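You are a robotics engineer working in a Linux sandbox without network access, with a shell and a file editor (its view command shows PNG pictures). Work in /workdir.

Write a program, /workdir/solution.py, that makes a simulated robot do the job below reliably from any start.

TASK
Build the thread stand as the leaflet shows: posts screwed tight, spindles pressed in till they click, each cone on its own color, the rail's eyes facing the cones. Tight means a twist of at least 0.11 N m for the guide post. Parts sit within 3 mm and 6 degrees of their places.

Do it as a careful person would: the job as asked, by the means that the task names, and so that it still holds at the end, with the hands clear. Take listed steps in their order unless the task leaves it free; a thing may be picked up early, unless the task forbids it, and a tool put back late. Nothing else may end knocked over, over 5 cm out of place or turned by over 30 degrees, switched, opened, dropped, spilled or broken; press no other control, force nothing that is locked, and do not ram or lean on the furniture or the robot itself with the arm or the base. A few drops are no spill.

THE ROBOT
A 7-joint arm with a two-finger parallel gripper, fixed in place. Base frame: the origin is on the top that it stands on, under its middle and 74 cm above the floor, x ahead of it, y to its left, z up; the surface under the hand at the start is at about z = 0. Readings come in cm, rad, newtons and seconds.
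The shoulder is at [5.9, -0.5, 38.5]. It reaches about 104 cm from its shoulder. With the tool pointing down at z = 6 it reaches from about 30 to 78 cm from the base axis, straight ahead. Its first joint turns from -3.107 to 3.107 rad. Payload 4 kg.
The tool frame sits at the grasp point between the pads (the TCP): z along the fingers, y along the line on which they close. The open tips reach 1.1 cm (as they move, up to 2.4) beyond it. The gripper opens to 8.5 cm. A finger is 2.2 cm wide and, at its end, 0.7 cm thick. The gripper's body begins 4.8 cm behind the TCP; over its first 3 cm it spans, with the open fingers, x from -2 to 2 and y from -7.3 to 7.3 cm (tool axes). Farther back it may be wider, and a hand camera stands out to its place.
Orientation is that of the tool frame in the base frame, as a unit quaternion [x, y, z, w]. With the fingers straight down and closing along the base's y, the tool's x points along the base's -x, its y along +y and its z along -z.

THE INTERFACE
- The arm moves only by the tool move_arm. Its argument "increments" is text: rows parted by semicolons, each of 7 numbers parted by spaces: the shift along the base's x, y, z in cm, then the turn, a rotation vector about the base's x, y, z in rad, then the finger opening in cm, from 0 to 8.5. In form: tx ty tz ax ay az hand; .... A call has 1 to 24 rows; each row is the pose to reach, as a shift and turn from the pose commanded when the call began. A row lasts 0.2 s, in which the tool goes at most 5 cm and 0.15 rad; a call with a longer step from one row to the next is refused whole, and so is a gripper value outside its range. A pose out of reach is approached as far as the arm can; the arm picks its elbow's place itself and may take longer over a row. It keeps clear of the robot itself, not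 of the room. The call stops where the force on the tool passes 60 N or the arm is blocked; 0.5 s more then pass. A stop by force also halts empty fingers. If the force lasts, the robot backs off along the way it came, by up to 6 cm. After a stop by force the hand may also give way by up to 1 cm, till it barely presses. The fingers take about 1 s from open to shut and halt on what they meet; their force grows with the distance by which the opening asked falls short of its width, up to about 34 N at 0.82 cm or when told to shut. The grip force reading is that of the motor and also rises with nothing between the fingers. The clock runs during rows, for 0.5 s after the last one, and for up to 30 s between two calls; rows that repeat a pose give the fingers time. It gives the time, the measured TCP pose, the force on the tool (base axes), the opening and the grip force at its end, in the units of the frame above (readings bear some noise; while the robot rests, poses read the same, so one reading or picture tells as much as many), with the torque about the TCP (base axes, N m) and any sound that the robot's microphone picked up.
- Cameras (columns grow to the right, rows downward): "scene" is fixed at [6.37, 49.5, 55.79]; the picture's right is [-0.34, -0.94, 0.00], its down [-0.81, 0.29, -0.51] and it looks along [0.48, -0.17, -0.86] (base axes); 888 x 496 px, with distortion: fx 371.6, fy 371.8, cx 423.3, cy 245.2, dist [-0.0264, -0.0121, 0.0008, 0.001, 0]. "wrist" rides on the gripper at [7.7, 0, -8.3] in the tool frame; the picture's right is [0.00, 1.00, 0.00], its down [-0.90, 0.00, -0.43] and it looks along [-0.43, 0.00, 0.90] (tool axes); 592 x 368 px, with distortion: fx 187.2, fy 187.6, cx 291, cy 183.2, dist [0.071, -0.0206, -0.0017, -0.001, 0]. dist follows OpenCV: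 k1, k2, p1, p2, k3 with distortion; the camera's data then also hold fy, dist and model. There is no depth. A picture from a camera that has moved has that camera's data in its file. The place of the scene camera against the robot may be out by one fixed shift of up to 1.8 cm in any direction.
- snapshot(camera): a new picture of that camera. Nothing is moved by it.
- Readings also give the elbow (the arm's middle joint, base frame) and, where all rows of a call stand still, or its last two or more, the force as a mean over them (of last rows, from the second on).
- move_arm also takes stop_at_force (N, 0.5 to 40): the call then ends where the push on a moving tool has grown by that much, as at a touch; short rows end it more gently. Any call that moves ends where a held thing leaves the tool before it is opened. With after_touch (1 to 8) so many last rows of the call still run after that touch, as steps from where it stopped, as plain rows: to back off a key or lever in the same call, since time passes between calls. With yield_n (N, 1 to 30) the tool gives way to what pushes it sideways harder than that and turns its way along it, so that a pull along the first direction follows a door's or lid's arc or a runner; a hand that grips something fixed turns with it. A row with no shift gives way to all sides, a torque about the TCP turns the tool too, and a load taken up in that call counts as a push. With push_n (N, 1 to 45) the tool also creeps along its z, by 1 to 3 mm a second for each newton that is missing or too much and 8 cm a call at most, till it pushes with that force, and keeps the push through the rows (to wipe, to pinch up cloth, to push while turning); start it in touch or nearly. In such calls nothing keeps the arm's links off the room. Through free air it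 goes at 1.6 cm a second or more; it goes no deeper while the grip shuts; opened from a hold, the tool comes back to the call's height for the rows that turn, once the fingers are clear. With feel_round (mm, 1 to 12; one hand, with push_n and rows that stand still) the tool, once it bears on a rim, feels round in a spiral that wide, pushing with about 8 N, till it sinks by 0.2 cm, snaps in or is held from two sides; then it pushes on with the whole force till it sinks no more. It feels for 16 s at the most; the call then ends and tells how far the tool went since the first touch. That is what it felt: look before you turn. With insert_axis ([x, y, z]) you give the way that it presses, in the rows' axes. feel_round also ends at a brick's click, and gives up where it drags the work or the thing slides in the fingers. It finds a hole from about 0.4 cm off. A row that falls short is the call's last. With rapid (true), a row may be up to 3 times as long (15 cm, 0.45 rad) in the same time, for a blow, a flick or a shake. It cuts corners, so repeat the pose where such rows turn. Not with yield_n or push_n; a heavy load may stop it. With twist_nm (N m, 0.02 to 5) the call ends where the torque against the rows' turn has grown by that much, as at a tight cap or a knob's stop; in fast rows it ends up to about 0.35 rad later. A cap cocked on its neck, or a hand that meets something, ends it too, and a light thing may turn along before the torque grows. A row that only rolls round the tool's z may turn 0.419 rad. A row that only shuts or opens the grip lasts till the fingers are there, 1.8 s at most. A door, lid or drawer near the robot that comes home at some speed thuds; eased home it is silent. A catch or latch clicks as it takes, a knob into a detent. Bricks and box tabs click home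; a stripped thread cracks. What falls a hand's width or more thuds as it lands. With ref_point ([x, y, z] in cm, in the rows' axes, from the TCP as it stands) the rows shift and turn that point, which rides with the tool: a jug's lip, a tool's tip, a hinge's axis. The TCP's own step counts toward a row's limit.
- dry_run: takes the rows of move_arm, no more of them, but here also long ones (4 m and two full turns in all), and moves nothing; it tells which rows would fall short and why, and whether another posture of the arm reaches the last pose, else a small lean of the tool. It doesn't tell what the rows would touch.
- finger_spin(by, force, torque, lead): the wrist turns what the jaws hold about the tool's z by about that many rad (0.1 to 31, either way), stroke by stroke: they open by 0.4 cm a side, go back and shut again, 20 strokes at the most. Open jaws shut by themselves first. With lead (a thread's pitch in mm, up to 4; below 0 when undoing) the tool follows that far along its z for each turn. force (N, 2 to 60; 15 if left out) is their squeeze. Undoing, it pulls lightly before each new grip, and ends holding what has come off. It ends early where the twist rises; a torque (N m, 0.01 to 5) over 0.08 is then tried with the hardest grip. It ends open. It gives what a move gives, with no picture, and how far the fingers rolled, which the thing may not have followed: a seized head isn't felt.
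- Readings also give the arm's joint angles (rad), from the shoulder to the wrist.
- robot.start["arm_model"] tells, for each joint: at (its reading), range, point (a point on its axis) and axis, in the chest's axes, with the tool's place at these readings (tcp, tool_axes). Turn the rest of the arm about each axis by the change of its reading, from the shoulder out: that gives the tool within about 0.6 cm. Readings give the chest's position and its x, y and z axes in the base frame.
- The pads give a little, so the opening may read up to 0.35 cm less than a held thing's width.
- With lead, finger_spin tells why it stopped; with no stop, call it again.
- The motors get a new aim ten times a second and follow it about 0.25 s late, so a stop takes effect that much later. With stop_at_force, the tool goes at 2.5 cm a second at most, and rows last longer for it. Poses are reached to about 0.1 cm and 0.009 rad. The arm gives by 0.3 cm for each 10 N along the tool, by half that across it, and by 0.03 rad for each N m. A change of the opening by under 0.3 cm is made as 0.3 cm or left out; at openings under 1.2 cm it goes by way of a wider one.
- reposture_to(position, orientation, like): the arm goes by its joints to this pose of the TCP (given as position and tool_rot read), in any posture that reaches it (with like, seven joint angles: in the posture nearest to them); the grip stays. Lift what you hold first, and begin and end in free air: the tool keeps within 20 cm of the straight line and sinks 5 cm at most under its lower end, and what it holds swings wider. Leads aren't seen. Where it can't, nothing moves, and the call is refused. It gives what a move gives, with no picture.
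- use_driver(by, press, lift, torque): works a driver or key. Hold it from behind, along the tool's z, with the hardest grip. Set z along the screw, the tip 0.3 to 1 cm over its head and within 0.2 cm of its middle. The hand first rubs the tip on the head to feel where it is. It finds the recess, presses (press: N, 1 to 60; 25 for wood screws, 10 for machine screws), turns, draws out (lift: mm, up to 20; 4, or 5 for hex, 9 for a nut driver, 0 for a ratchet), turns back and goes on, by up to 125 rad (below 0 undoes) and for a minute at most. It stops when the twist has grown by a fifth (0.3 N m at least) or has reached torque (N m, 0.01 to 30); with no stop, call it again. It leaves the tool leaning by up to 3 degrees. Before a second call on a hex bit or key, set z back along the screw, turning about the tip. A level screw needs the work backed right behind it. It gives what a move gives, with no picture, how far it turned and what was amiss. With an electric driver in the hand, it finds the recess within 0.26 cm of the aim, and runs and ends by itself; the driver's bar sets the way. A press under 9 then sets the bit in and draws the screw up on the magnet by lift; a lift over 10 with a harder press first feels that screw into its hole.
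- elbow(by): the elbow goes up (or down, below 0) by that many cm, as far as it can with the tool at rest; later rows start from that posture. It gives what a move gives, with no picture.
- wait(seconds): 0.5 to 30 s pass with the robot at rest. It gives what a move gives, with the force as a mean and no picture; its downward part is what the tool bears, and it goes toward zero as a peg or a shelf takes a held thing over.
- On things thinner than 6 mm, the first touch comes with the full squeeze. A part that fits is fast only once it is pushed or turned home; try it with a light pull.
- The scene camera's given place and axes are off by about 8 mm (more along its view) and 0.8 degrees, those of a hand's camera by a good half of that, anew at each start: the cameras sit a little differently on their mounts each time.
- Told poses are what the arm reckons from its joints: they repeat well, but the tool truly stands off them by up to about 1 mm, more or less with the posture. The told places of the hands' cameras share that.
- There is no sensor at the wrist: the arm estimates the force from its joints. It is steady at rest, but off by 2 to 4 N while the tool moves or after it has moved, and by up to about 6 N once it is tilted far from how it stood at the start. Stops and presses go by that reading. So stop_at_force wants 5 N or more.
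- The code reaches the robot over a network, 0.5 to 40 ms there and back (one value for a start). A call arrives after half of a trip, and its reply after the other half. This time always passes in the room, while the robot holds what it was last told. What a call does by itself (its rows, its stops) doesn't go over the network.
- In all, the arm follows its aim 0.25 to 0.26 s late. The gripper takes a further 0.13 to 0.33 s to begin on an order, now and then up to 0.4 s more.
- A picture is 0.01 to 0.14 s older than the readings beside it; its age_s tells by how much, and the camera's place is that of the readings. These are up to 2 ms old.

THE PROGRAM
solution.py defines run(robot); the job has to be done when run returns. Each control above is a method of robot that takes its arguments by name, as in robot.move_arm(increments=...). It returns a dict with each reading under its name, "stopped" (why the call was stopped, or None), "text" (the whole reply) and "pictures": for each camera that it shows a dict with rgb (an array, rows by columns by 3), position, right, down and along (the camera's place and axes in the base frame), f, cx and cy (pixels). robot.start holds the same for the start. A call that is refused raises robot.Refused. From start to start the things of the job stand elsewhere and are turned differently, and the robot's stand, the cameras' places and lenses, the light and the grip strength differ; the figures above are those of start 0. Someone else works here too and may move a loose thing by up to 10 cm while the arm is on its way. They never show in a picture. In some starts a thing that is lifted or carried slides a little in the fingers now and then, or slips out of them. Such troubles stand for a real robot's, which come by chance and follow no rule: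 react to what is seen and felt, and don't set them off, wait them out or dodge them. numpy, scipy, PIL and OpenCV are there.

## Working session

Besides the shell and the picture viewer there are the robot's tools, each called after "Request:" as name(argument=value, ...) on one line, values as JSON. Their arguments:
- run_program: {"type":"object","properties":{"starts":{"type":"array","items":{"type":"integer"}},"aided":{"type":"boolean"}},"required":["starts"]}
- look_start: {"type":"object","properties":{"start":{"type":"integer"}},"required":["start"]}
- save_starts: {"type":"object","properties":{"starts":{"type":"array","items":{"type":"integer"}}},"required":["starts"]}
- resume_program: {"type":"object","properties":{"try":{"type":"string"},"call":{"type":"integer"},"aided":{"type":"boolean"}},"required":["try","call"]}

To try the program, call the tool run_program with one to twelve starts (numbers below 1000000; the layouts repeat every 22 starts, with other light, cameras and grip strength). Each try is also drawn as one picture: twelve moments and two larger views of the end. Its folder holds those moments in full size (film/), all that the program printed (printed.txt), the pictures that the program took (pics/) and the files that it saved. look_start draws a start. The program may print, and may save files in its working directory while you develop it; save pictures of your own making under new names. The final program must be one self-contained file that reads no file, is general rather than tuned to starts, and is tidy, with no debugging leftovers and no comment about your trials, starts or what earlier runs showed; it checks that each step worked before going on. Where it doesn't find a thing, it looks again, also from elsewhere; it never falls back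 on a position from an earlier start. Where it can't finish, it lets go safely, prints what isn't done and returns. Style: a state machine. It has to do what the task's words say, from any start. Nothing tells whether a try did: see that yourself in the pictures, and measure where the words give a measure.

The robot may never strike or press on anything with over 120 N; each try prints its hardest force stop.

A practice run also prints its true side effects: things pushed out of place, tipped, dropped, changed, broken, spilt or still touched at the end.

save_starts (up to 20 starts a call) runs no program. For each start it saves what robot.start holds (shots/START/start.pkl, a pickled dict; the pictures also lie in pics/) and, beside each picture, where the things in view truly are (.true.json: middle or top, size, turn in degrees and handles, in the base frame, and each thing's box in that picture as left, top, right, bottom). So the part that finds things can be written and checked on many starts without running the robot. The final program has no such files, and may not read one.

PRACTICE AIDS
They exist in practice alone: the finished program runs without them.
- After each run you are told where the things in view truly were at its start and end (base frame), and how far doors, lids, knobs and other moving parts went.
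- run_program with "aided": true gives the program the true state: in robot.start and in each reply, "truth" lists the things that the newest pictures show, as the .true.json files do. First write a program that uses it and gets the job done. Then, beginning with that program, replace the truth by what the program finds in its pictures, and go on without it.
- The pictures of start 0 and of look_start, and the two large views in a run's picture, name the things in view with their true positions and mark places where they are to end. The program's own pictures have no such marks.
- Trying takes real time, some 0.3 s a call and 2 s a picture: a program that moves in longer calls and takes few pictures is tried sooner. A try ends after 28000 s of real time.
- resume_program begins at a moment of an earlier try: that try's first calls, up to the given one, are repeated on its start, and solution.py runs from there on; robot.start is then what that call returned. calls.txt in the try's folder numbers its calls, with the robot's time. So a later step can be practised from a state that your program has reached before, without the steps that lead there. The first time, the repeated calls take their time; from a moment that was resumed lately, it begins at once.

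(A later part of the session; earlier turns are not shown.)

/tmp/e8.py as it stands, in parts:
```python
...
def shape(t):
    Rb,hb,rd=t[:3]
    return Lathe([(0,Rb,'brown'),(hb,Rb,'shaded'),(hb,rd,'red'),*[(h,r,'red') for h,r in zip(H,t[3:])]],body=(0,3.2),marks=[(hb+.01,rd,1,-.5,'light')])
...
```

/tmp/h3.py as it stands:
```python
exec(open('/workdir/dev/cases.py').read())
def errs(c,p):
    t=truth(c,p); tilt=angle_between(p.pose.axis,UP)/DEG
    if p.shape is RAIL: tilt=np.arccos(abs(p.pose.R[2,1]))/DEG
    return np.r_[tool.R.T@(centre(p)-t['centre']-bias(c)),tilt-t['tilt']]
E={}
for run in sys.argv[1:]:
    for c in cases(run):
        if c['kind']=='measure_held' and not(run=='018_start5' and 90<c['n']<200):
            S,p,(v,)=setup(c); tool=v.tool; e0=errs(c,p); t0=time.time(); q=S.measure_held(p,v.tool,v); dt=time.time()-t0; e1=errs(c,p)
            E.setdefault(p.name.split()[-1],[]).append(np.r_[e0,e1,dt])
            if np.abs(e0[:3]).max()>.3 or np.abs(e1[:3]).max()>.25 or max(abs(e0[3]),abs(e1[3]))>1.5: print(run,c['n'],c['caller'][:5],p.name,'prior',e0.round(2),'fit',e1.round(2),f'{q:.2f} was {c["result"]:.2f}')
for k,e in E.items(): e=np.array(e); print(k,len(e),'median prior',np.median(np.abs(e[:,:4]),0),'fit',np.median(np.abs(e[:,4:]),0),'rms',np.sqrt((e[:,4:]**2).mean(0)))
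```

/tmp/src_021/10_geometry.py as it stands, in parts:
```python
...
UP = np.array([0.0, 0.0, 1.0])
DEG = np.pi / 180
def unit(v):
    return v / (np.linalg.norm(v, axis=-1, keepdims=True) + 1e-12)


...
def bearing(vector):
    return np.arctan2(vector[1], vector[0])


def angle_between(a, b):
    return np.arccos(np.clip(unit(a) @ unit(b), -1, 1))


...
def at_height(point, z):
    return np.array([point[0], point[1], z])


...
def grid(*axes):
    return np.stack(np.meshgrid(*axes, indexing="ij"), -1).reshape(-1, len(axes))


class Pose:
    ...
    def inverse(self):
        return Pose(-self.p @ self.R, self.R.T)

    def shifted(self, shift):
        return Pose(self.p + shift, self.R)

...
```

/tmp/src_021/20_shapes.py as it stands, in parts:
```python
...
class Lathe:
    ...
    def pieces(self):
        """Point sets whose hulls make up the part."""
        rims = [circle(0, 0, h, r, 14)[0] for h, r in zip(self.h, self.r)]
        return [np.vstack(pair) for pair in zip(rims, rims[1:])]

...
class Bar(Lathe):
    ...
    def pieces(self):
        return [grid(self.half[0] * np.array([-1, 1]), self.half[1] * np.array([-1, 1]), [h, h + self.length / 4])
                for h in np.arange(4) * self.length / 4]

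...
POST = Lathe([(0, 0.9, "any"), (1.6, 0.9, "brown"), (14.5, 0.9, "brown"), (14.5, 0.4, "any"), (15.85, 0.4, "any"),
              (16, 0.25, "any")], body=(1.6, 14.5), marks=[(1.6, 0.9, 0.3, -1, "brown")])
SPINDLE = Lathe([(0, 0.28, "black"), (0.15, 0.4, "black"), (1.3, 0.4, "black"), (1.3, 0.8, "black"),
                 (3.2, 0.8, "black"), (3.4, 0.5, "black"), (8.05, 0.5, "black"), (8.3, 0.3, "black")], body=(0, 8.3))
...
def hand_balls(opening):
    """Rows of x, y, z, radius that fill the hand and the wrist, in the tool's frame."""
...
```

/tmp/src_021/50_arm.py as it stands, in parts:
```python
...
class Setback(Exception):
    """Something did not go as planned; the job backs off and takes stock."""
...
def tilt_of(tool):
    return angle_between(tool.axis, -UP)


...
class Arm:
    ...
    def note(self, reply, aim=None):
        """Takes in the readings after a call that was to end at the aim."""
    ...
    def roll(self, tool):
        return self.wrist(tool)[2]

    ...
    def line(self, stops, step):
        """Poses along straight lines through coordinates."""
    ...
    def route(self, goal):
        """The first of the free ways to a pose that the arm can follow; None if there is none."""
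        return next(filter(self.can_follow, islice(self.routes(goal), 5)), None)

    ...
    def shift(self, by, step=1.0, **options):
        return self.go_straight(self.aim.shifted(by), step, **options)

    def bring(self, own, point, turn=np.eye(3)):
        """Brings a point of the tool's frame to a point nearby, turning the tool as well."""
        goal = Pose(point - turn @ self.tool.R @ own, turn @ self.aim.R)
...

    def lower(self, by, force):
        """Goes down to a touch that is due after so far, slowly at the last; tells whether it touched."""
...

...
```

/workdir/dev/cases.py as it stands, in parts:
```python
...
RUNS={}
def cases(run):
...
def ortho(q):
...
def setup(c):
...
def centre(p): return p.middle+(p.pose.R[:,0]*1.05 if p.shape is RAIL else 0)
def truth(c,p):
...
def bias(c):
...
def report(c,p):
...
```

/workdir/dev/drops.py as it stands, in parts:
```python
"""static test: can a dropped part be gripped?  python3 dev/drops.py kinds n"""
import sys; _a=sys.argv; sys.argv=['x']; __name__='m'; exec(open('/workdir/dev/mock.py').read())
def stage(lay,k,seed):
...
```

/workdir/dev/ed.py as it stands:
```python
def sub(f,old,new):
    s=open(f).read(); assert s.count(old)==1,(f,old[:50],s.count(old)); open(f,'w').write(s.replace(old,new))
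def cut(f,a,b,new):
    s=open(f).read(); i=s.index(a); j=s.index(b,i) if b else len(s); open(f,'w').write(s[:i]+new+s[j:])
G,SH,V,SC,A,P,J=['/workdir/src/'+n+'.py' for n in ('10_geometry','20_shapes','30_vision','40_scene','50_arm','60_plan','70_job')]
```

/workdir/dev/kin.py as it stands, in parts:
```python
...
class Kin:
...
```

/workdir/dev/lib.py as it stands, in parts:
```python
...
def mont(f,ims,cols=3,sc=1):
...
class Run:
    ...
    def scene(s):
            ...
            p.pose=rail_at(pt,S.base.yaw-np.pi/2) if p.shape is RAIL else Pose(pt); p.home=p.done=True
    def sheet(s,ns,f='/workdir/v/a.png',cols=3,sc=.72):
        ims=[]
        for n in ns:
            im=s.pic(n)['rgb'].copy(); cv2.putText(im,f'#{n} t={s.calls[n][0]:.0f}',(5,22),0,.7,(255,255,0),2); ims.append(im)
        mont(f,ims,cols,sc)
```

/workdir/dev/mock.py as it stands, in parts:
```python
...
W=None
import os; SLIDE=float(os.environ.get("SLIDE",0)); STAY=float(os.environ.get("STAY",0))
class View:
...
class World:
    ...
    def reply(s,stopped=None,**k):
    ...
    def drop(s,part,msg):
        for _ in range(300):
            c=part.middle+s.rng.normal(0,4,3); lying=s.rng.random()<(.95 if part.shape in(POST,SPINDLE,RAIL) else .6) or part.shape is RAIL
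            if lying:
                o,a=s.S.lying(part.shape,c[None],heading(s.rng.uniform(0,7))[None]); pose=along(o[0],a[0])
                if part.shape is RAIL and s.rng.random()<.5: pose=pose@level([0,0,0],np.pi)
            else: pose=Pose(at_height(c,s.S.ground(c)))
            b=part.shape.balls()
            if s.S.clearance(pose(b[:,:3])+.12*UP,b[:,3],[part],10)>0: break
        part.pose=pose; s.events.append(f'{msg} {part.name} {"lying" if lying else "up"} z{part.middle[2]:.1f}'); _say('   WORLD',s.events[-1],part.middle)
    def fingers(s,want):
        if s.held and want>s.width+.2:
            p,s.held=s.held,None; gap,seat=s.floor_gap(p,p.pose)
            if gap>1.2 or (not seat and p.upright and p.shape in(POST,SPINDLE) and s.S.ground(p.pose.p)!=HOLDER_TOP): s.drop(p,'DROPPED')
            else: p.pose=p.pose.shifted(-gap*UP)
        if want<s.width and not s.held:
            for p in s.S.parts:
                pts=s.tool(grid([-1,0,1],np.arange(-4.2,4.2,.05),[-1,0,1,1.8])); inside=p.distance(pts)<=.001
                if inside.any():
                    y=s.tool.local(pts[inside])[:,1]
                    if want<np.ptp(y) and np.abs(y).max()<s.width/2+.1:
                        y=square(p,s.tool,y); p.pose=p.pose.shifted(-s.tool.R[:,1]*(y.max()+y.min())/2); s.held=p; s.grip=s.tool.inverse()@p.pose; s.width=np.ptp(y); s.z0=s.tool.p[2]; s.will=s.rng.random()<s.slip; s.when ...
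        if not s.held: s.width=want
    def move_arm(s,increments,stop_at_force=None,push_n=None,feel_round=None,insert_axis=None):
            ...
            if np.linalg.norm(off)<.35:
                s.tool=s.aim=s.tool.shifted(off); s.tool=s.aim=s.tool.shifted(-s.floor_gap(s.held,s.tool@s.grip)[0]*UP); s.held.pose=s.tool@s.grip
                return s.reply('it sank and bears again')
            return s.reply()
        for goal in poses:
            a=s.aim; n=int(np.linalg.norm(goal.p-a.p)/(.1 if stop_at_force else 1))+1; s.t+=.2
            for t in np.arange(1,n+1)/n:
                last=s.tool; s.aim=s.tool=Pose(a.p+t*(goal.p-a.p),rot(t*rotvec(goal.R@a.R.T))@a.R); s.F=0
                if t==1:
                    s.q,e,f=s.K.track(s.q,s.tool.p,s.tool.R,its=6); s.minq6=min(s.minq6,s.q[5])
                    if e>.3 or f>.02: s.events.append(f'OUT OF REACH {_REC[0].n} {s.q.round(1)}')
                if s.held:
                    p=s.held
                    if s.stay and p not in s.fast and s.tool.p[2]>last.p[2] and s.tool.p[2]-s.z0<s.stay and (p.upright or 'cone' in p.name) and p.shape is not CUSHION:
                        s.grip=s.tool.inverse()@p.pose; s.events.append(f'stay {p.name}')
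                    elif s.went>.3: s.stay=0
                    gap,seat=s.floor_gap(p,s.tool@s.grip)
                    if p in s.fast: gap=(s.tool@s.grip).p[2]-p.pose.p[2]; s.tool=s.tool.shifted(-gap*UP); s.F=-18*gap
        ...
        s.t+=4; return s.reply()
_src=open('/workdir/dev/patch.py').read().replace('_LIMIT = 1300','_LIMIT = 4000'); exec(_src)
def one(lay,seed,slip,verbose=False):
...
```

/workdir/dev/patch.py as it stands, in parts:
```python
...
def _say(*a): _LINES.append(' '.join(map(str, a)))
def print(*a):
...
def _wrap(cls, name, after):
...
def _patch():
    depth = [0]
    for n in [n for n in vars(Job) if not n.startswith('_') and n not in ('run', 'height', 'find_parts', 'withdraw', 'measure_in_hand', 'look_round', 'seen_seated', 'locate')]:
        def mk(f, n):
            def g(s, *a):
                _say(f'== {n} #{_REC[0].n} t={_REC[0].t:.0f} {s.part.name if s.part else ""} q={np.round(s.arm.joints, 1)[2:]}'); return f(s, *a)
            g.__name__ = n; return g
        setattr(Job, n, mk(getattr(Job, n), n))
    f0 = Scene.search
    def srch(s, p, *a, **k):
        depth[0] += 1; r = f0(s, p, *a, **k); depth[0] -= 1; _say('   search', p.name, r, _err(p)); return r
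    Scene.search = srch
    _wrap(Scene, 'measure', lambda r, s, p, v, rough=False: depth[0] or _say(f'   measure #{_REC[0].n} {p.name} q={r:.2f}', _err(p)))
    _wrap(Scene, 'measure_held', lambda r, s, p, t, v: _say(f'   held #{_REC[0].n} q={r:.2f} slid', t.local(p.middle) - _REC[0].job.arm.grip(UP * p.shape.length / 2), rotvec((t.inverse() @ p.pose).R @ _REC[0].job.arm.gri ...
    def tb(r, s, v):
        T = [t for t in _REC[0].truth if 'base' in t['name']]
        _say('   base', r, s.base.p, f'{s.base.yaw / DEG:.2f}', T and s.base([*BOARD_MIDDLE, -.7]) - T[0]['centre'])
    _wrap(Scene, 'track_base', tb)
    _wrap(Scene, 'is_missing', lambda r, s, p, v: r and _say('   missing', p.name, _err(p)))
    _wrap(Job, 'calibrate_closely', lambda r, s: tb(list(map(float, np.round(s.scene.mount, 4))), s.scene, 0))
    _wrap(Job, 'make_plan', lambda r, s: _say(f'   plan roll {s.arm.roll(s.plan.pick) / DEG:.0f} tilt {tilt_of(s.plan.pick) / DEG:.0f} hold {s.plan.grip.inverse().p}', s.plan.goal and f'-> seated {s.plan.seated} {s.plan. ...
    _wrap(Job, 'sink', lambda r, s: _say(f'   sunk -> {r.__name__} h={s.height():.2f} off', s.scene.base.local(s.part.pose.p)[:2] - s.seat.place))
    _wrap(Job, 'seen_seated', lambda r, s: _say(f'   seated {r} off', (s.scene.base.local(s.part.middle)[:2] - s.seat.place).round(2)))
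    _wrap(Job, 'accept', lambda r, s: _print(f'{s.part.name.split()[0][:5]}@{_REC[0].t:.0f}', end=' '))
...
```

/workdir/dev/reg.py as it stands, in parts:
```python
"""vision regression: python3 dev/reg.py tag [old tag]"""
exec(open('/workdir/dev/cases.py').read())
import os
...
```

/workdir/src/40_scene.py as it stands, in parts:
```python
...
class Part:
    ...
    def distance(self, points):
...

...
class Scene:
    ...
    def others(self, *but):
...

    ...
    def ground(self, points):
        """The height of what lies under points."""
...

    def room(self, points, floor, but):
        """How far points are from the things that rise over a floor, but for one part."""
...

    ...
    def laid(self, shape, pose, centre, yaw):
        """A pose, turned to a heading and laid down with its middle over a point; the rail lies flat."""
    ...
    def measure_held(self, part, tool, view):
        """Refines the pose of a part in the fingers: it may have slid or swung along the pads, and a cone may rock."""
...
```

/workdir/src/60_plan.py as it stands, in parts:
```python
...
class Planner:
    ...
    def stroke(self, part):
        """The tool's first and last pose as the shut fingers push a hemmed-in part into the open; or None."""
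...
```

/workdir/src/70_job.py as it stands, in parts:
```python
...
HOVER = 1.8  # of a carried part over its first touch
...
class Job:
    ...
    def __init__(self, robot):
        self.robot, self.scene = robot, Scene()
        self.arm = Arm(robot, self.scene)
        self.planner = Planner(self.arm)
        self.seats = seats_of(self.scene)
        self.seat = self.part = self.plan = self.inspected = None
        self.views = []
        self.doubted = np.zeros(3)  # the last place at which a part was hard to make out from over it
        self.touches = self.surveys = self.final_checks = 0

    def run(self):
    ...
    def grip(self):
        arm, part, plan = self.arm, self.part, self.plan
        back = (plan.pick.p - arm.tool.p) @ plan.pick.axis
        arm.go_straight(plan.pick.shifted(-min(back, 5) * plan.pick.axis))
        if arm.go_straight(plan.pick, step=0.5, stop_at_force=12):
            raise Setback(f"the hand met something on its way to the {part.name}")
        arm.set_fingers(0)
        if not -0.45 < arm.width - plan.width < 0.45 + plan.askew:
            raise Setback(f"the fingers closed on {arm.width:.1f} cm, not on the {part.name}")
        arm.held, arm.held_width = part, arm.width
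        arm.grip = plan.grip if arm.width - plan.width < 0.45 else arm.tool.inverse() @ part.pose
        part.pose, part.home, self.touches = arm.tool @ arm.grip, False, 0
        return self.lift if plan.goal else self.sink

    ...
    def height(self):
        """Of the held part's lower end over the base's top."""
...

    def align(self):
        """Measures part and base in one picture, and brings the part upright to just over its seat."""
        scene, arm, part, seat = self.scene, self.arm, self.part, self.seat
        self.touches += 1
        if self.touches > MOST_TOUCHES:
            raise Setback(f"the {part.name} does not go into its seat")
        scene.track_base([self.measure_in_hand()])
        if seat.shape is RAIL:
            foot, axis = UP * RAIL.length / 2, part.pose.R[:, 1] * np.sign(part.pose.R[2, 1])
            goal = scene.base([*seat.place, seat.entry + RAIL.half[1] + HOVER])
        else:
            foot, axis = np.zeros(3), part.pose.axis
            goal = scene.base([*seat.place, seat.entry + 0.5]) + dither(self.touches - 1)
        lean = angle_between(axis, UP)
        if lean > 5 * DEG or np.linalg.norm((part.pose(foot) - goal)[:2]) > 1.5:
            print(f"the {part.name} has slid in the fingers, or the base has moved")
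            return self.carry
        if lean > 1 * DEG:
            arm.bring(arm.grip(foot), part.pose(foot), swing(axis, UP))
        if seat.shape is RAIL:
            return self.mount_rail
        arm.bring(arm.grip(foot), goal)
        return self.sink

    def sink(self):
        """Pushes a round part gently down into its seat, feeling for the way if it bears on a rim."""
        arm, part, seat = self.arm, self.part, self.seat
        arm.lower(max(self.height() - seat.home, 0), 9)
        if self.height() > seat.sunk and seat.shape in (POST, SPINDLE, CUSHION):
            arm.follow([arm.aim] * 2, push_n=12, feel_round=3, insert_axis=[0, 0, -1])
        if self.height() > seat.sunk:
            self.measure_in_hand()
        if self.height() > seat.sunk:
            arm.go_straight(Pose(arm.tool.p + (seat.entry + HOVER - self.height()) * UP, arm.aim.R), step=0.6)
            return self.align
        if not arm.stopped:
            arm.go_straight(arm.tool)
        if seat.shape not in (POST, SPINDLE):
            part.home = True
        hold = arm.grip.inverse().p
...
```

```bash
cd /workdir && sed -n 170,200p runs/021_start8/trace.txt; sed -n 255,270p runs/021_start8/trace.txt; sed -n 66,78p runs/021_start60/trace.txt; cat > dev/top.py <<'E'
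def top(S,centre,half=22,sc=12,extra=()):
    xs=np.arange(-half,half,1/sc*2); pts=grid(xs,xs,[0])+at_height(centre,0)
    im=np.zeros((len(pts),3)); g=S.ground(pts); im[:]=(60+40*g)[:,None]
    im[S.bank.distance(pts+.5*UP)<0]=(200,200,255)
    im=cv2.resize(im.reshape(len(xs),len(xs),3).astype(np.uint8),None,fx=2,fy=2,interpolation=cv2.INTER_NEAREST)
    px=lambda p:((np.asarray(p)[...,[1,0]]-np.asarray(centre)[[1,0]]+half)*sc).astype(np.int32)
    for p in S.others():
        col=dict(post=(140,70,0),spindle=(0,0,0),cone=(220,60,200),pincushion=(255,0,0),rail=(0,200,200))[p.name.split()[-1]]
        for piece in p.shape.pieces(): cv2.fillConvexPoly(im,cv2.convexHull(px(p.pose(piece))),col)
    for tool,col in extra:
        cv2.polylines(im,[cv2.convexHull(px(tool(grid([-1.1,1.1],[-.8,.8],[2.4]))))],True,col,1)
        cv2.line(im,tuple(px(tool([0,0,2.4]))),tuple(px(tool([0,0,-8]))),col,1)
    return im
E
cat > /tmp/s1.py <<'E'
exec(open('/workdir/dev/cases.py').read()); exec(open('/workdir/dev/top.py').read())
class Rb: pass
ims=[]
for run,n in (('021_start60',78),('021_start8',175),('021_start8',268)):
    C=cases(run); c=[c for c in C if c['n']<=n and c['kind']=='measure' and c['caller']=='locate'][-1]; S,p,vs=setup(c); p.pose=ortho(c['pose'])
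    rb=Rb(); rb.start=RUNS[run].L[0][2]; arm=Arm(rb,S); arm.note(RUNS[run].reply(c['n'])); P=Planner(arm)
    t=time.time(); st=P.stroke(p); print(run,c['n'],report(c,p),time.time()-t, st and (st[0].p,st[1].p-st[0].p,tilt_of(st[0])/DEG,arm.roll(st[0])/DEG), st and arm.route.__name__)
    ims.append(top(S,p.middle,extra=[(st[0],(0,255,0)),(st[1],(255,255,0))] if st else []))
mont('/workdir/v/a.png',ims,3)
E
OMP_NUM_THREADS=1 python3 /tmp/s1.py
```

```text
   #153 move_a {} [48.81, 39.23, 14.22] F [0.2, -1.2, -0.3] w 0.0 stopped in row 7: the held thing left the tool; the commande  
!! carry: the spindle slipped out of the fingers
== recover #153 t=481 spindle q=[ 0.1  1.3 -0.1  0.9 -0.5]
== let_down #153 t=481 spindle q=[ 0.1  1.3 -0.1  0.9 -0.5]
== inspect #155 t=483 spindle q=[ 0.1  1.3 -0.1  0.9 -0.5]
   base True [36.86 44.56  3.93] 136.14 [0.05 0.05 0.03]
   measure #162 spindle q=0.00 at [48.47 39.95  5.45] err [ -6.93 -11.65   3.45] tilt 0.6/94
   search spindle True at [55.51 51.58  2.  ] err [ 0.11 -0.02  0.  ] tilt 93.2/94 yaw -169.3/-89.0
   measure #165 spindle q=0.82 at [55.49 51.57  2.02] err [ 0.09 -0.03  0.02] tilt 93.4/94 yaw -169.5/-89.0
== choose #165 t=492 spindle q=[ 0.4  1.3  0.   0.6 -1.1]
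== inspect #165 t=492 spindle q=[ 0.4  1.3  0.   0.6 -1.1]
   base True [36.85 44.51  3.93] 136.07 [ 0.04 -0.    0.03]
   measure #171 spindle q=0.70 at [36.59 57.74  2.07] err [ 0.09 -0.06  0.07] tilt 93.9/94 yaw 155.8/-115.0
   measure #174 spindle q=0.76 at [36.59 57.74  2.07] err [ 0.09 -0.06  0.07] tilt 93.9/94 yaw 155.8/-115.0
== choose #174 t=503 spindle q=[ 0.   0.5 -0.   1.6  0. ]
== make_plan #174 t=503 spindle q=[ 0.   0.5 -0.   1.6  0. ]
!! make_plan: there is no way to grip the spindle
== recover #174 t=503 spindle q=[ 0.   0.5 -0.   1.6  0. ]
== let_down #174 t=503 spindle q=[ 0.   0.5 -0.   1.6  0. ]
== inspect #176 t=508 spindle q=[ 0.   0.5 -0.   1.6  0. ]
   base True [36.85 44.53  3.93] 136.11 [0.04 0.02 0.03]
   measure #182 spindle q=0.80 at [36.59 57.76  2.05] err [ 0.09 -0.04  0.05] tilt 93.4/94 yaw 155.7/-115.0
   measure #185 spindle q=0.74 at [36.59 57.77  2.04] err [ 0.09 -0.03  0.04] tilt 93.3/94 yaw 155.6/-115.0
== choose #185 t=517 spindle q=[-0.1  1.4  0.7  0.7  1.6]
== inspect #185 t=517 spindle q=[-0.1  1.4  0.7  0.7  1.6]
   base True [36.81 44.52  3.93] 136.13 [-0.    0.    0.03]
   measure #191 spindle q=0.81 at [55.47 51.55  2.05] err [ 0.07 -0.05  0.05] tilt 93.4/94 yaw -169.4/-89.0
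   measure #191 spindle q=0.81 at [55.47 51.55  2.05] err [ 0.07 -0.05  0.05] tilt 93.4/94 yaw -169.4/-89.0
== choose #191 t=523 spindle q=[-0.5  0.9 -0.2  1.1  1.7]
== make_plan #191 t=523 spindle q=[-0.5  0.9 -0.2  1.1  1.7]
   plan roll 107 tilt 27 hold [0.   1.95 2.3 ] -> seated False [ 3.63 59.8   2.29] roll -55 tilt 28
   base True [36.9  44.56  3.93] 136.12 [0.09 0.05 0.03]
   measure #254 spindle q=0.65 at [36.89 44.55  6.79] err [ 0.09  0.05 -0.01] tilt 0.2/0
   seated True off [0.   0.01]
== choose #254 t=628 spindle q=[ 0.1  1.5 -0.1  0.8 -0.6]
== accept #254 t=628 spindle q=[ 0.1  1.5 -0.1  0.8 -0.6]
== choose #254 t=628 spindle q=[ 0.1  1.5 -0.1  0.8 -0.6]
== inspect #254 t=628 spindle q=[ 0.1  1.5 -0.1  0.8 -0.6]
   base True [36.87 44.5   3.93] 136.14 [ 0.05 -0.02  0.03]
   measure #261 spindle q=0.74 at [36.6  57.73  2.07] err [ 0.1  -0.07  0.07] tilt 93.4/94 yaw 155.6/-115.0
   measure #264 spindle q=0.77 at [36.6  57.75  2.05] err [ 0.1  -0.05  0.05] tilt 93.5/94 yaw 155.5/-115.0
== choose #264 t=638 spindle q=[-0.1  0.6  0.1  1.5 -0. ]
== make_plan #264 t=638 spindle q=[-0.1  0.6  0.1  1.5 -0. ]
!! make_plan: there is no way to grip the spindle
== recover #264 t=638 spindle q=[-0.1  0.6  0.1  1.5 -0. ]
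== let_down #264 t=638 spindle q=[-0.1  0.6  0.1  1.5 -0. ]
== inspect #266 t=643 spindle q=[-0.1  0.5  0.1  1.6 -0. ]
   seated True off [ 0. -0.]
== choose #74 t=262 guide post q=[ 0.   1.7 -0.   0.9 -0.6]
== accept #74 t=262 guide post q=[ 0.   1.7 -0.   0.9 -0.6]
== choose #74 t=262 guide post q=[ 0.   1.7 -0.   0.9 -0.6]
== inspect #74 t=262 guide post q=[ 0.   1.7 -0.   0.9 -0.6]
   base True [41.77 39.76  3.85] 134.83 [-0.03  0.14 -0.05]
   measure #81 guide post q=0.75 at [58.73 21.77  2.14] err [-0.07  0.07 -0.06] tilt 90.1/90 yaw 50.2/140.0
   measure #85 guide post q=0.75 at [58.76 21.81  2.14] err [-0.04  0.11 -0.06] tilt 90.3/90 yaw 50.4/140.0
== choose #85 t=275 guide post q=[-0.4  1.4  0.7  0.9  1.4]
== make_plan #85 t=275 guide post q=[-0.4  1.4  0.7  0.9  1.4]
!! make_plan: there is no way to grip the guide post
== recover #85 t=275 guide post q=[-0.4  1.4  0.7  0.9  1.4]
== let_down #85 t=275 guide post q=[-0.4  1.4  0.7  0.9  1.4]
021_start60 55 [58.76 21.78  2.11] err [-0.02 -0.02 -0.04] tilt 90.2/90 0.49689769744873047 (array([51.68 , 14.177,  3.95 ]), array([6.51, 4.65, 0.  ]), np.float64(0.00011459665254114654), np.float64(-71.69372408820315)) route
021_start8 174 [36.59 57.74  2.07] err [ 0.05 -0.06  0.04] tilt 93.9/94 1.1510546207427979 (array([42.309, 54.513,  4.057]), array([-10.944,   4.921,   0.   ]), np.float64(0.00011459665254114654), np.float64(-80.54537775680446)) route
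021_start8 264 [36.6  57.75  2.05] err [ 0.05 -0.04  0.02] tilt 93.5/94 1.1292614936828613 (array([42.307, 54.487,  3.999]), array([-10.92 ,   4.974,   0.   ]), np.float64(0.00011459665254114654), np.float64(-80.81254532060142)) route
```

View /workdir/v/a.png

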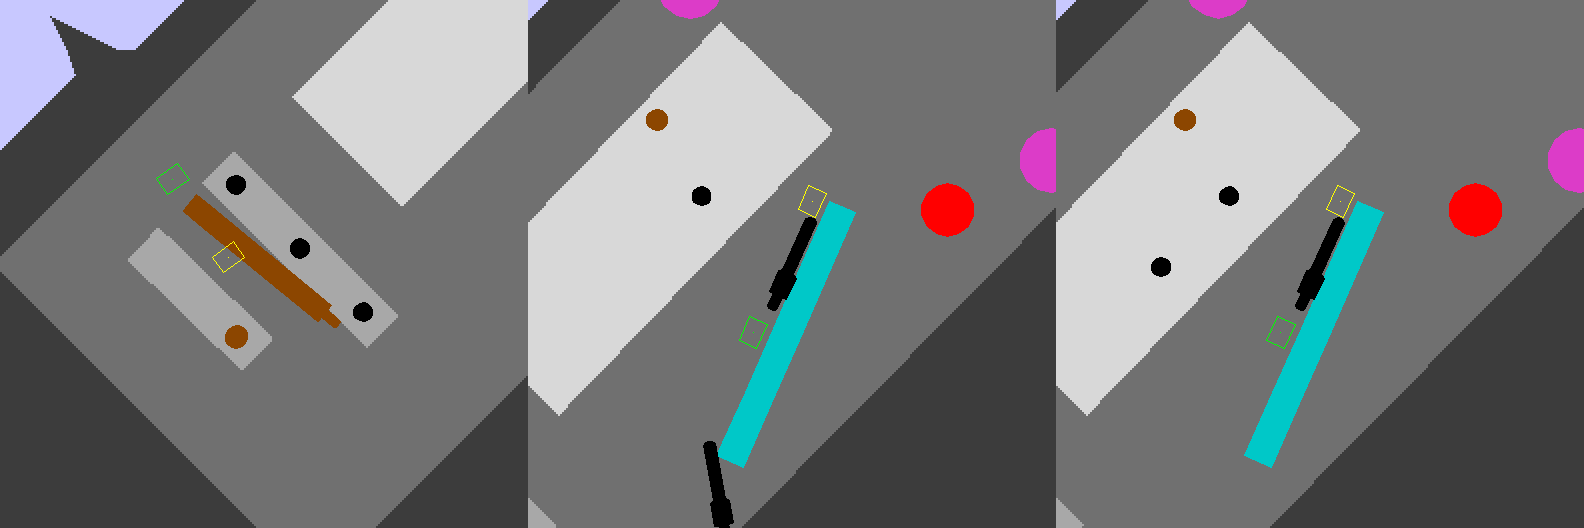

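```bash
cd /workdir && cat > /tmp/e3.py <<'E'
exec(open('/workdir/dev/ed.py').read())
M='/workdir/dev/mock.py'
sub(M,'STAY=float(os.environ.get("STAY",0))','STAY=float(os.environ.get("STAY",0)); ROLL=float(os.environ.get("ROLL",0))')
sub(M,"""        part.pose=pose; s.events.append(f'{msg}""","""        if lying and s.rng.random()<ROLL:
            side=unit(np.cross(UP,pose.axis))*s.rng.choice([-.1,.1]); g=s.S.ground(pose(b[:,:3])).min(); cand=pose
            for _ in range(150):
                cand=cand.shifted(side); c=cand(b[:,:3])
                if s.S.ground(c).min()<g: break
                if (s.S.room(c,g,part)-b[:,3]).min()<0.02: pose=cand.shifted(-side); msg+=' rolled'; break
        part.pose=pose; s.events.append(f'{msg}""")
sub(M,"""                if t==1:
                    b=hand_balls(s.width)""","""                if not s.held and s.width<.1 and stop_at_force:
                    b=hand_balls(0); c=s.tool(b[:,:3])
                    for o in s.S.others():
                        if (o.distance(c)-b[:,3]).min()<0:
                            d=s.tool.p-last.p
                            if o.upright or abs(d[2])>.03: s.events.append(f'HIT {o.name}'); s.aim=s.tool=last; return s.reply('the force on the tool changed')
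                            o.pose=o.pose.shifted(d*[1,1,0]); m=o.middle
                            if s.S.ground(m)<m[2]-3.2 or s.S.ground(m)<m[2]-1.2 and o.shape.r.max()<1: o.pose=s.S.laid(o.shape,o.pose,m,bearing(o.pose.axis))
                            if s.events[-1]!=f'shove {o.name}': s.events.append(f'shove {o.name}')
                if t==1:
                    b=hand_balls(s.width)""")
E
python3 /tmp/e3.py; cat /tmp/rp1.txt /tmp/rp2.txt; ps aux | grep replay | wc -l; time (OMP_NUM_THREADS=1 ROLL=1 python3 dev/mock.py all 11 0.2 2>&1 | grep -E "RESULT|BUG|Trace|Error")
```

```text
3
RESULT 0 11 OK gap (0.15, 'ground', 248) dry 40 q6 0.27 ['slip pink cone lying z3.6']
RESULT 1 11 OK gap (0.08, 'guide post', 101) dry 56 q6 0.27 ['slip rolled spindle lying z4.6']
RESULT 2 11 OK gap (-0.0, 'guide post', 363) dry 82 q6 0.20 ['slip rolled guide post lying z3.2', 'slip rolled spindle lying z4.6', 'slip rolled blue cone lying z6.2', 'OUT OF REACH 360 [ 1.   1.6  0.1  0.1  0.2  2.  -0.3]', 'OUT OF REACH 360 [ 1.   1.7  0.2  0.   0.2  2.  -0.3]', 'OUT OF REACH 361 [ 1.   1.6  0.2  0.   0.2  2.  -0.3]', 'OUT OF REACH 365 [ 1.   1.3  0.2  0.4  0.2  2.  -0.3]']
RESULT 8 11 OK gap (0.08, 'ground', 393) dry 70 q6 0.22 ['slip rolled spindle lying z3.4', 'slip yellow cone up z6.0', 'slip rail lying z2.0']
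BUG Traceback (most recent call last):
AttributeError: 'NoneType' object has no attribute 'pick'
BUG Traceback (most recent call last):
AttributeError: 'NoneType' object has no attribute 'pick'
BUG Traceback (most recent call last):
AttributeError: 'NoneType' object has no attribute 'pick'
BUG Traceback (most recent call last):
AttributeError: 'NoneType' object has no attribute 'pick'
BUG Traceback (most recent call last):
AttributeError: 'NoneType' object has no attribute 'pick'
BUG Traceback (most recent call last):
AttributeError: 'NoneType' object has no attribute 'pick'
BUG Traceback (most recent call last):
AttributeError: 'NoneType' object has no attribute 'pick'
BUG Traceback (most recent call last):
AttributeError: 'NoneType' object has no attribute 'pick'
BUG Traceback (most recent call last):
AttributeError: 'NoneType' object has no attribute 'pick'
BUG Traceback (most recent call last):
AttributeError: 'NoneType' object has no attribute 'pick'
BUG Traceback (most recent call last):
AttributeError: 'NoneType' object has no attribute 'pick'
BUG Traceback (most recent call last):
AttributeError: 'NoneType' object has no attribute 'pick'
RESULT 12 11 FAIL 1 the rail on the posts' pins gap (0.09, 'guide post', 122) dry 100 q6 0.26 ['slip rolled spindle lying z4.6', 'slip blue cone lying z3.6', 'slip rolled rail lying z2.0']
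RESULT 15 11 OK gap (0.08, 'ground', 304) dry 52 q6 0.32 ['slip rolled pink cone lying z3.6']
RESULT 17 11 OK gap (0.16, 'ground', 129) dry 58 q6 0.22 ['slip spindle lying z4.6']
RESULT 18 11 OK gap (0.07, 'spindle', 167) dry 56 q6 0.27 ['slip rolled spindle lying z3.6', 'slip rolled spindle lying z4.6']
RESULT 23 11 FAIL 3 the blue cone on its spindle gap (-0.8, 'yellow cone', 500) dry 104 q6 0.25 ['slip rolled guide post lying z3.6', 'slip rolled spindle lying z2.9', 'slip pink cone up z8.6']
RESULT 26 11 OK gap (-0.06, 'guide post', 185) dry 75 q6 0.22 ['slip rolled guide post lying z4.8', 'slip rolled guide post lying z2.2', 'slip rolled guide post lying z4.8', 'OUT OF REACH 183 [ 0.8  1.6 -0.1  0.2  0.1  2.   0. ]', 'OUT OF REACH 184 [ 0.8  1.5 -0.1  0.2  0.1  2.   0. ]', 'slip rolled spindle lying z3.4', 'slip spindle up z5.5']
RESULT 31 11 OK gap (0.0, 'spindle', 221) dry 59 q6 0.40 ['slip rolled guide post lying z2.2', 'slip rolled pink cone lying z6.2']
RESULT 33 11 OK gap (-0.03, 'ground', 82) dry 63 q6 0.27 ['slip rolled guide post lying z3.6', 'slip yellow cone lying z6.2', 'slip rolled rail lying z4.5']
real	4m18.467s
user	3m44.996s
sys	0m2.349s
```

```bash
cd /workdir && python3 - <<'E'
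exec(open('/workdir/dev/ed.py').read())
sub('/workdir/dev/patch.py',"_wrap(Job, 'make_plan', lambda r, s: _say(","_wrap(Planner, 'stroke', lambda r, s, p: _say('   stroke', r and f'{r[0].p} by {r[1].p - r[0].p} tilt {tilt_of(r[0]) / DEG:.0f} roll {s.arm.roll(r[0]) / DEG:.0f}'))\n    _wrap(Job, 'make_plan', lambda r, s: s.plan and _say(")
E
grep -n -E "WORLD|!!|plan roll|accept" /tmp/mock_23_11.txt | tail -50; cat /tmp/rp1.txt /tmp/rp2.txt
```

```text
120:   plan roll 44 tilt 0 hold [ 0.   0.  12.8] None
137:== accept #142 t=404 guide post q=[ 0.   1.7 -0.   0.9  0.8]
140:   plan roll 19 tilt 0 hold [0.   0.   5.95] -> seated True [35.61 45.8   2.64] roll 18 tilt 0
165:== accept #164 t=429 spindle q=[ 0.2  1.5 -0.2  0.8  0.4]
168:   plan roll 21 tilt 0 hold [0.   0.   5.95] -> seated True [41.42 40.03  2.64] roll 26 tilt 0
177:   WORLD slip rolled spindle lying z2.9 [59.99 24.14  2.88]
179:!! carry: the spindle slipped out of the fingers
189:   plan roll 17 tilt 0 hold [0.   0.   5.95] -> seated True [41.42 40.04  2.64] roll 11 tilt 0
214:== accept #209 t=470 spindle q=[ 0.2  1.5 -0.2  0.8  0.4]
222:   plan roll -130 tilt 31 hold [0.   2.15 5.95] -> seated True [47.3  34.23  2.64] roll -38 tilt 42
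244:   plan roll -25 tilt 0 hold [0.   0.   5.95] None
263:== accept #252 t=517 spindle q=[ 0.5  1.5 -0.5  0.9 -0. ]
272:   plan roll -126 tilt 19 hold [0.  0.4 6.3] -> seated False [17.89 64.36  3.94] roll 58 tilt 20
290:   plan roll 130 tilt 44 hold [0.   0.36 6.3 ] -> seated True [47.29 34.23  3.84] roll 37 tilt 50
299:   WORLD slip pink cone up z8.6 [32.15 45.79  8.6 ]
301:!! carry: the pink cone slipped out of the fingers
311:   plan roll -36 tilt 10 hold [-0.   0.   6.3] -> seated True [47.25 34.29  3.84] roll -20 tilt 10
318:   WORLD slip pink cone up z8.6 [37.67 39.19  8.6 ]
320:!! lift: the pink cone slipped out of the fingers
330:   plan roll -21 tilt 0 hold [0.  0.  6.3] -> seated True [47.29 34.28  3.84] roll -25 tilt 0
351:== accept #344 t=635 pink cone q=[-0.3  1.5  0.3  0.9 -0.7]
354:   plan roll -41 tilt 0 hold [0.  0.  6.3] -> seated True [41.48 40.06  3.84] roll -48 tilt 0
380:!! the yellow cone is not in its seat
386:   plan roll -49 tilt 0 hold [0.  0.  6.3] -> seated True [41.41 40.05  3.84] roll -49 tilt 0
392:!! grip: the fingers closed on 0.9 cm, not on the yellow cone
400:   plan roll 41 tilt 0 hold [0.  0.  6.3] -> seated True [41.46 40.02  3.84] roll 42 tilt 0
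406:!! grip: the fingers closed on 0.9 cm, not on the yellow cone
415:   plan roll 71 tilt 0 hold [0.  0.  6.3] -> seated True [41.42 40.04  3.84] roll 56 tilt 0
421:!! grip: the fingers closed on 0.9 cm, not on the yellow cone
429:   plan roll -79 tilt 0 hold [0.  0.  6.3] -> seated True [41.44 40.04  3.84] roll -48 tilt 0
435:!! grip: the fingers closed on 0.9 cm, not on the yellow cone
443:   plan roll -109 tilt 0 hold [0.  0.  6.3] -> seated True [41.44 40.03  3.84] roll -48 tilt 0
449:!! grip: the fingers closed on 0.9 cm, not on the yellow cone
458:   plan roll 102 tilt 0 hold [0.  0.  6.3] -> seated True [41.42 40.05  3.84] roll 56 tilt 0
464:!! grip: the fingers closed on 0.9 cm, not on the yellow cone
473:   plan roll 131 tilt 0 hold [0.  0.  6.3] -> seated True [41.44 40.03  3.84] roll 57 tilt 0
479:!! grip: the fingers closed on 0.9 cm, not on the yellow cone
487:   plan roll 39 tilt 20 hold [0.  0.  6.3] -> seated True [41.41 40.04  3.84] roll 39 tilt 20
493:!! grip: the fingers closed on 0.9 cm, not on the yellow cone
501:   plan roll 19 tilt 20 hold [0.  0.  6.3] -> seated True [41.44 40.04  3.84] roll 19 tilt 20
507:!! grip: the fingers closed on 0.9 cm, not on the yellow cone
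515:   plan roll 57 tilt 20 hold [0.  0.  6.3] -> seated True [41.46 40.01  3.84] roll 57 tilt 20
521:!! grip: the fingers closed on 0.9 cm, not on the yellow cone
529:   plan roll -43 tilt 20 hold [ 0.  -0.   6.3] -> seated True [41.43 40.06  3.84] roll -43 tilt 20
535:!! grip: the fingers closed on 0.9 cm, not on the yellow cone
544:   plan roll -61 tilt 20 hold [ 0.  -0.   6.3] -> seated True [41.44 40.01  3.84] roll -43 tilt 20
550:!! grip: the fingers closed on 0.9 cm, not on the yellow cone
558:   plan roll -138 tilt 0 hold [0.  0.  6.3] -> seated True [41.45 40.05  3.84] roll -48 tilt 0
564:!! grip: the fingers closed on 0.9 cm, not on the yellow cone
572:!! Not done: the yellow cone on its spindle; the blue cone on its spindle; the pincushion in the brass ring; the rail on the posts' pins
021_start60 502 cases 238 / 238
021_start44 264 cases 465 / 465
021_start45 286 cases 369 / 369
021_start7 190 cases 268 / 268
021_start1 197 cases 280 / 280
021_start59 168 cases 272 / 272
021_start8 568 cases 407 / 407
021_start65 319 cases 397 / 397
021_start5 181 cases 311 / 311
021_start50 162 cases 271 / 271
021_start13 157 cases 255 / 255
021_start62 203 cases 297 / 297
```

```bash
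cd /workdir && python3 - <<'E'
exec(open('/workdir/dev/ed.py').read())
M='/workdir/dev/mock.py'
sub(M,"s.stay=s.rng.random()<STAY and s.rng.choice([2.1,3.4])","s.stay=s.rng.random()<STAY and s.rng.choice([2.1,3.4]); break")
sub(M,"            else: p.pose=p.pose.shifted(-gap*UP)","""            else:
                p.pose=p.pose.shifted(-gap*UP)
                if seat and 'cone' in p.name and p.pose.p[2]<4.3: p.pose=Pose(at_height(s.S.base([*seat.place,0]),p.pose.p[2]),p.pose.R)""")
E
export OMP_NUM_THREADS=1
(for s in 11 12 13; do ROLL=1 python3 dev/mock.py all $s 0.2; done > /tmp/m1.txt 2>&1 &)
time python3 /tmp/h3.py 021_start60 021_start44 021_start45 021_start65 021_start8 021_start5 2>&1 | cut -c1-200
```

```text
021_start60 42 measu guide post prior [ 0.26  0.09 -1.94 -0.75] fit [-0.04  0.01  1.54  2.47] 0.61 was 0.61
021_start60 64 measu guide post prior [0.11 0.06 0.05 0.2 ] fit [ 0.19 -0.    0.02  1.78] 0.60 was 0.60
021_start44 209 measu pink cone prior [ 0.17 -0.02 -0.51  0.25] fit [ 0.    0.04 -0.07  1.16] 0.73 was 0.73
021_start45 61 measu guide post prior [0.17 0.01 0.04 0.72] fit [0.09 0.07 0.33 4.89] 0.75 was 0.75
021_start45 190 measu pink cone prior [-0.35 -0.04 -0.1   3.04] fit [ 0.09 -0.02 -0.08  0.73] 0.53 was 0.53
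021_start45 311 measu pincushion prior [ 0.1   0.04 -0.03 -1.82] fit [ 0.07  0.03 -0.03 -1.82] 0.60 was 0.60
021_start65 127 measu spindle prior [ 0.05 -0.06 -0.02  3.37] fit [ 0.   -0.    0.03 -0.48] 0.87 was 0.87
021_start65 131 measu spindle prior [ 0.22  0.19 -0.13  4.65] fit [-0.04  0.08  0.04 -0.38] 0.78 was 0.78
021_start65 191 measu spindle prior [ 0.02  0.18  0.03 -0.58] fit [-0.11  0.05  0.32  0.04] 0.79 was 0.79
021_start65 196 measu spindle prior [ 0.08  0.06  0.37 -0.55] fit [ 0.01  0.1   0.07 -0.14] 0.72 was 0.72
021_start65 382 measu rail prior [-0.34  0.05 -0.01  0.  ] fit [-0.11  0.12  0.03  0.33] 0.82 was 0.82
021_start8 61 measu guide post prior [ 0.44 -0.   -2.09 -2.46] fit [ 0.1  -0.    0.67  4.67] 0.65 was 0.65
021_start8 65 measu guide post prior [ 0.15 -0.1   0.67 -4.76] fit [-0.23 -0.07  0.34 -1.3 ] 0.70 was 0.70
021_start5 61 measu guide post prior [ 0.11  0.17 -0.02  0.42] fit [0.28 0.1  0.06 2.88] 0.64 was 0.64
021_start5 229 measu rail prior [ 0.13  0.11 -0.41 -3.59] fit [ 0.06  0.03 -0.01  0.15] 0.87 was 0.87
post 24 median prior [0.096 0.074 0.09  0.553] fit [0.052 0.054 0.065 0.54  0.233] rms [0.11  0.07  0.362 1.703 0.235]
spindle 38 median prior [0.041 0.078 0.038 0.343] fit [0.04  0.051 0.04  0.352 0.23 ] rms [0.054 0.083 0.074 0.405 0.229]
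cone 31 median prior [0.046 0.068 0.047 0.188] fit [0.032 0.042 0.061 0.282 0.31 ] rms [0.073 0.067 0.068 0.488 0.311]
pincushion 9 median prior [0.067 0.038 0.047 0.244] fit [0.039 0.024 0.035 0.246 0.235] rms [0.087 0.045 0.071 0.648 0.235]
rail 75 median prior [0.051 0.063 0.101 0.591] fit [0.041 0.062 0.094 0.602 0.15 ] rms [0.055 0.071 0.092 0.586 0.151]
real	0m52.576s
user	0m51.808s
sys	0m0.256s
```

```bash
cd /workdir && cat > /tmp/h5.py <<'E'
exec(open('/workdir/dev/cases.py').read())
E={}
for run in sys.argv[1:]:
    k=0
    for c in cases(run):
        if c['kind']=='measure_held':
            S,p,(v,)=setup(c)
            if p.shape not in (POST,SPINDLE) or p.pose.p[2]<3.8 or np.linalg.norm((p.pose.p-S.base.p)[:2])>14: continue
            t=truth(c,p); b=bias(c); out=[]
            for dz in (-1.7,-.8,.8,2):
                S,p,(v,)=setup(c); p.pose=p.pose.shifted(dz*UP); q=S.measure_held(p,v.tool,v); e=centre(p)-t['centre']-b; out.append(f"{e[2]:+.2f}/{np.hypot(*e[:2]):.2f}/{angle_between(p.pose.axis,UP)/DEG-t['tilt']:.1f}")
            print(run,c['n'],p.name,*out)
E
OMP_NUM_THREADS=1 python3 /tmp/h5.py 021_start60 021_start44 021_start45 021_start65 021_start8 021_start5 021_start7; grep -E "RESULT|BUG|Error" /tmp/m1.txt
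```

```text
021_start60 67 guide post -0.12/0.08/0.3 -0.11/0.07/0.3 -0.20/0.15/0.7 -0.15/0.10/0.4
021_start44 45 guide post +0.07/0.07/-0.3 +0.00/0.12/-0.6 +0.84/0.07/-0.2 +0.05/0.08/-0.4
021_start44 64 guide post -0.04/0.03/-0.8 -0.76/0.04/0.7 +0.76/0.06/1.5 +0.76/0.06/1.5
021_start44 83 spindle -0.12/0.13/1.0 -0.10/0.11/0.9 -0.08/0.09/0.7 -0.09/0.10/0.8
021_start44 106 spindle -0.13/0.03/0.0 -0.15/0.05/0.1 +0.42/0.23/0.3 -0.08/0.03/-0.3
021_start44 176 spindle -0.03/0.16/-0.3 -0.03/0.16/-0.4 -0.03/0.16/-0.4 -0.03/0.17/-0.4
021_start45 45 guide post -0.03/0.10/0.4 -0.03/0.10/0.3 -0.09/0.15/0.6 -0.03/0.10/0.4
021_start45 84 guide post -0.15/0.02/0.8 -0.43/0.09/2.1 -0.06/0.06/-0.2 -0.07/0.06/-0.1
021_start45 87 guide post +0.02/0.08/1.4 +0.04/0.25/-0.6 +0.03/0.09/1.6 +0.04/0.09/1.7
021_start45 117 spindle -0.03/0.05/0.5 -0.03/0.05/0.5 -0.03/0.05/0.5 -0.02/0.05/0.4
021_start45 138 spindle -0.02/0.15/0.2 -0.01/0.15/0.3 -0.00/0.16/0.3 -0.00/0.16/0.3
021_start45 160 spindle +0.03/0.08/0.3 +0.05/0.09/0.4 +0.05/0.10/0.4 +0.05/0.09/0.4
021_start65 44 guide post -1.53/0.32/1.9 -0.60/0.24/0.6 +0.82/0.17/1.3 -0.27/0.18/0.6
021_start65 63 guide post -1.70/0.34/1.1 -0.78/0.23/-0.1 -0.23/0.24/-0.5 -0.10/0.13/-1.0
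021_start65 82 spindle +0.04/0.01/0.1 +0.00/0.03/0.2 +0.04/0.01/0.1 +0.02/0.02/0.1
021_start65 127 spindle -0.05/0.04/-0.5 -0.05/0.03/-0.5 -0.05/0.04/-0.5 -0.05/0.04/-0.5
021_start65 158 spindle +0.19/0.21/1.2 +0.17/0.20/1.1 +1.36/0.69/0.4 +4.64/1.36/15.5
021_start65 191 spindle +0.11/0.09/-0.1 +0.11/0.15/-0.5 +0.29/0.58/1.0 +0.10/0.13/-0.6
021_start65 198 spindle +0.12/0.14/-0.3 +0.12/0.13/-0.5 +0.09/0.11/-0.5 +0.11/0.13/-0.6
021_start8 45 guide post +0.04/0.08/0.3 -0.62/0.14/0.9 +0.75/0.07/1.0 +0.08/0.05/0.2
021_start8 65 guide post -0.29/0.28/-1.3 -0.29/0.28/-1.3 -0.29/0.28/-1.3 -0.30/0.28/-1.3
021_start8 131 spindle -0.00/0.06/0.5 -0.00/0.05/0.6 -0.00/0.06/0.5 -0.02/0.07/0.6
021_start8 234 spindle +0.04/0.08/-0.4 +0.04/0.06/-0.9 +0.17/0.28/-0.2 +0.04/0.08/-0.5
021_start5 45 guide post -0.23/0.31/0.7 -0.55/0.15/1.4 -0.23/0.31/0.7 -0.24/0.31/0.7
021_start5 64 guide post -0.19/0.23/-0.4 -0.69/0.20/-0.1 -0.18/0.22/-0.5 -0.18/0.22/-0.5
021_start5 83 spindle -0.03/0.04/0.1 -0.02/0.04/0.2 +0.02/0.04/0.4 +0.02/0.04/0.4
021_start5 104 spindle +0.08/0.16/0.6 +0.11/0.16/0.7 +0.19/0.20/1.2 +0.19/0.19/1.2
021_start5 127 spindle -0.04/0.08/0.1 -0.01/0.08/0.2 +0.03/0.09/0.5 +0.04/0.09/0.6
021_start7 64 guide post -0.06/0.17/0.6 -0.64/0.19/0.6 -0.11/0.22/0.8 -0.07/0.19/0.6
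021_start7 84 guide post -0.41/0.34/1.5 -0.79/0.17/0.7 -0.29/0.25/1.0 -0.41/0.34/1.5
021_start7 103 spindle +0.05/0.05/0.0 +0.13/0.05/0.4 +0.13/0.04/0.4 +0.13/0.04/0.4
021_start7 125 spindle -0.16/0.14/0.8 -0.11/0.11/0.6 +0.55/0.19/1.0 +6.31/1.59/23.2
021_start7 148 spindle +0.04/0.07/0.3 +0.02/0.05/0.2 +0.05/0.08/0.4 +0.73/0.27/1.6
```

```bash
cd /workdir && cat > /tmp/e4.py <<'E'
exec(open('/workdir/dev/ed.py').read())
sub(J,'''        self.touches = self.surveys = self.final_checks = 0
''','''        self.hold = 0.0  # how far from its foot the held part is surely gripped
        self.touches = self.surveys = self.final_checks = 0
''')
sub(J,'''        part.pose, part.home, self.touches = arm.tool @ arm.grip, False, 0
''','''        part.pose, part.home = arm.tool @ arm.grip, False
        self.hold, self.touches = arm.grip.inverse().p[2], 0
''')
sub(J,'''            return self.mount_rail
        arm.bring(arm.grip(foot), goal)
        return self.sink
''','''            return self.mount_rail
        if seat.shape is POST and abs(arm.grip.inverse().p[2] - self.hold) > 0.6:
            return self.gauge
        arm.bring(arm.grip(foot), goal)
        return self.sink

    def gauge(self):
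        """Touches the base beside the stud with a post that has slid, to feel how far down its foot is."""
        arm, part, seat = self.arm, self.part, self.seat
        arm.bring(arm.grip.p, self.scene.base([*np.subtract(seat.place, [0, 2]), self.height()]))
        if not arm.lower(self.height() + 1.5, 7):
            raise Setback("the post has not touched the base")
        part.pose = part.pose.shifted(-self.height() * UP)
        arm.grip = arm.tool.inverse() @ part.pose
        self.hold = arm.grip.inverse().p[2]
        arm.shift((seat.entry + HOVER) * UP)
        arm.bring(arm.grip.p, self.scene.base([*seat.place, self.height()]))
        return self.align
''')
E
python3 /tmp/e4.py; grep -E "RESULT|BUG|Error" /tmp/m1.txt | cut -c1-330; ps aux | grep mock | wc -l; grep -n -B3 -A25 "slid in" runs/021_start8/trace.txt | head -90
```

```text
2
60-   #58 move_a {'stop_a': 12} [60.29, 24.63, 14.06] F [0.8, -0.4, 1.5] w 3.63   
61-== lift #59 t=226 guide post q=[ 0.2  1.2 -0.2  1.  -0.6]
62-   held #61 q=0.65 slid [-0.35 -0.    2.76] [-0.24  7.19 -0.01] at [59.95 24.75 10.06] err [ 0.15 -0.05 -0.64] tilt 7.7/3
63:!! the guide post has slid in the fingers
64-== carry #61 t=228 guide post q=[ 0.2  1.2 -0.2  1.  -0.6]
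65-== align #64 t=234 guide post q=[-0.1  1.4 -0.1  1.1 -0.6]
66-   held #65 q=0.70 slid [-0.38  0.03 -0.33] [-0.05 -3.54  0.01] at [24.49 46.59 15.33] err [-0.21 -0.11 -0.27] tilt 3.7/5
67-   base True [36.98 44.66  3.93] 135.48 [ 0.07 -0.01  0.03]
68-== sink #67 t=236 guide post q=[-0.   1.5 -0.   1.  -0.6]
69-   #68 move_a {'stop_a': 9} [25.95, 47.56, 19.96] F [-0.3, -0.6, -0.5] w 1.76 stopped in row 8: the force on the tool changed by as much a  
70-   #69 move_a {'push_n': 12, 'feel_r': 3} [25.41, 47.05, 19.15] F [0.0, -0.8, 0.4] w 1.76 stopped in row 2: it sank and bears again, or is held from t  
71-   sunk -> release h=0.08 off [-0.03  0.63]
72-== release #69 t=252 guide post q=[-0.   1.5 -0.   1.  -0.6]
73-== verify #72 t=255 guide post q=[-0.   1.4 -0.   1.1 -0.6]
74-   base True [36.85 44.55  3.93] 136.16 [0.04 0.04 0.03]
75-   measure #72 guide post q=0.75 at [24.59 46.55 12.3 ] err [-0.01 -0.05 -0.  ] tilt 0.1/0
76-   seated True off [0.02 0.03]
77-== choose #72 t=255 guide post q=[-0.   1.4 -0.   1.1 -0.6]
78-== make_plan #72 t=255 guide post q=[-0.   1.4 -0.   1.1 -0.6]
79-   plan roll -38 tilt 0 hold [ 0.   0.  12.8] None
80-== approach #72 t=255 guide post q=[-0.   1.4 -0.   1.1 -0.6]
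81-   base True [36.86 44.55  3.93] 136.16 [0.05 0.03 0.03]
82-   measure #76 guide post q=0.71 at [24.63 46.55 12.29] err [ 0.03 -0.05 -0.01] tilt 0.3/0
83-== grip #76 t=258 guide post q=[-0.   1.5  0.   1.  -0.7]
84-   #78 move_a {'stop_a': 12} [24.65, 46.57, 17.08] F [0.7, -1.8, -1.2] w 3.63   
85-== sink #79 t=264 guide post q=[-0.   1.6  0.   0.8 -0.7]
86-   #80 move_a {'stop_a': 9} [24.64, 46.59, 17.08] F [-0.2, -2.2, -0.5] w 1.76 stopped in row 4: the force on the tool changed by as much a  
87-   sunk -> screw h=0.35 off [0.02 0.07]
88-== screw #80 t=265 guide post q=[-0.   1.6  0.   0.8 -0.7]
```

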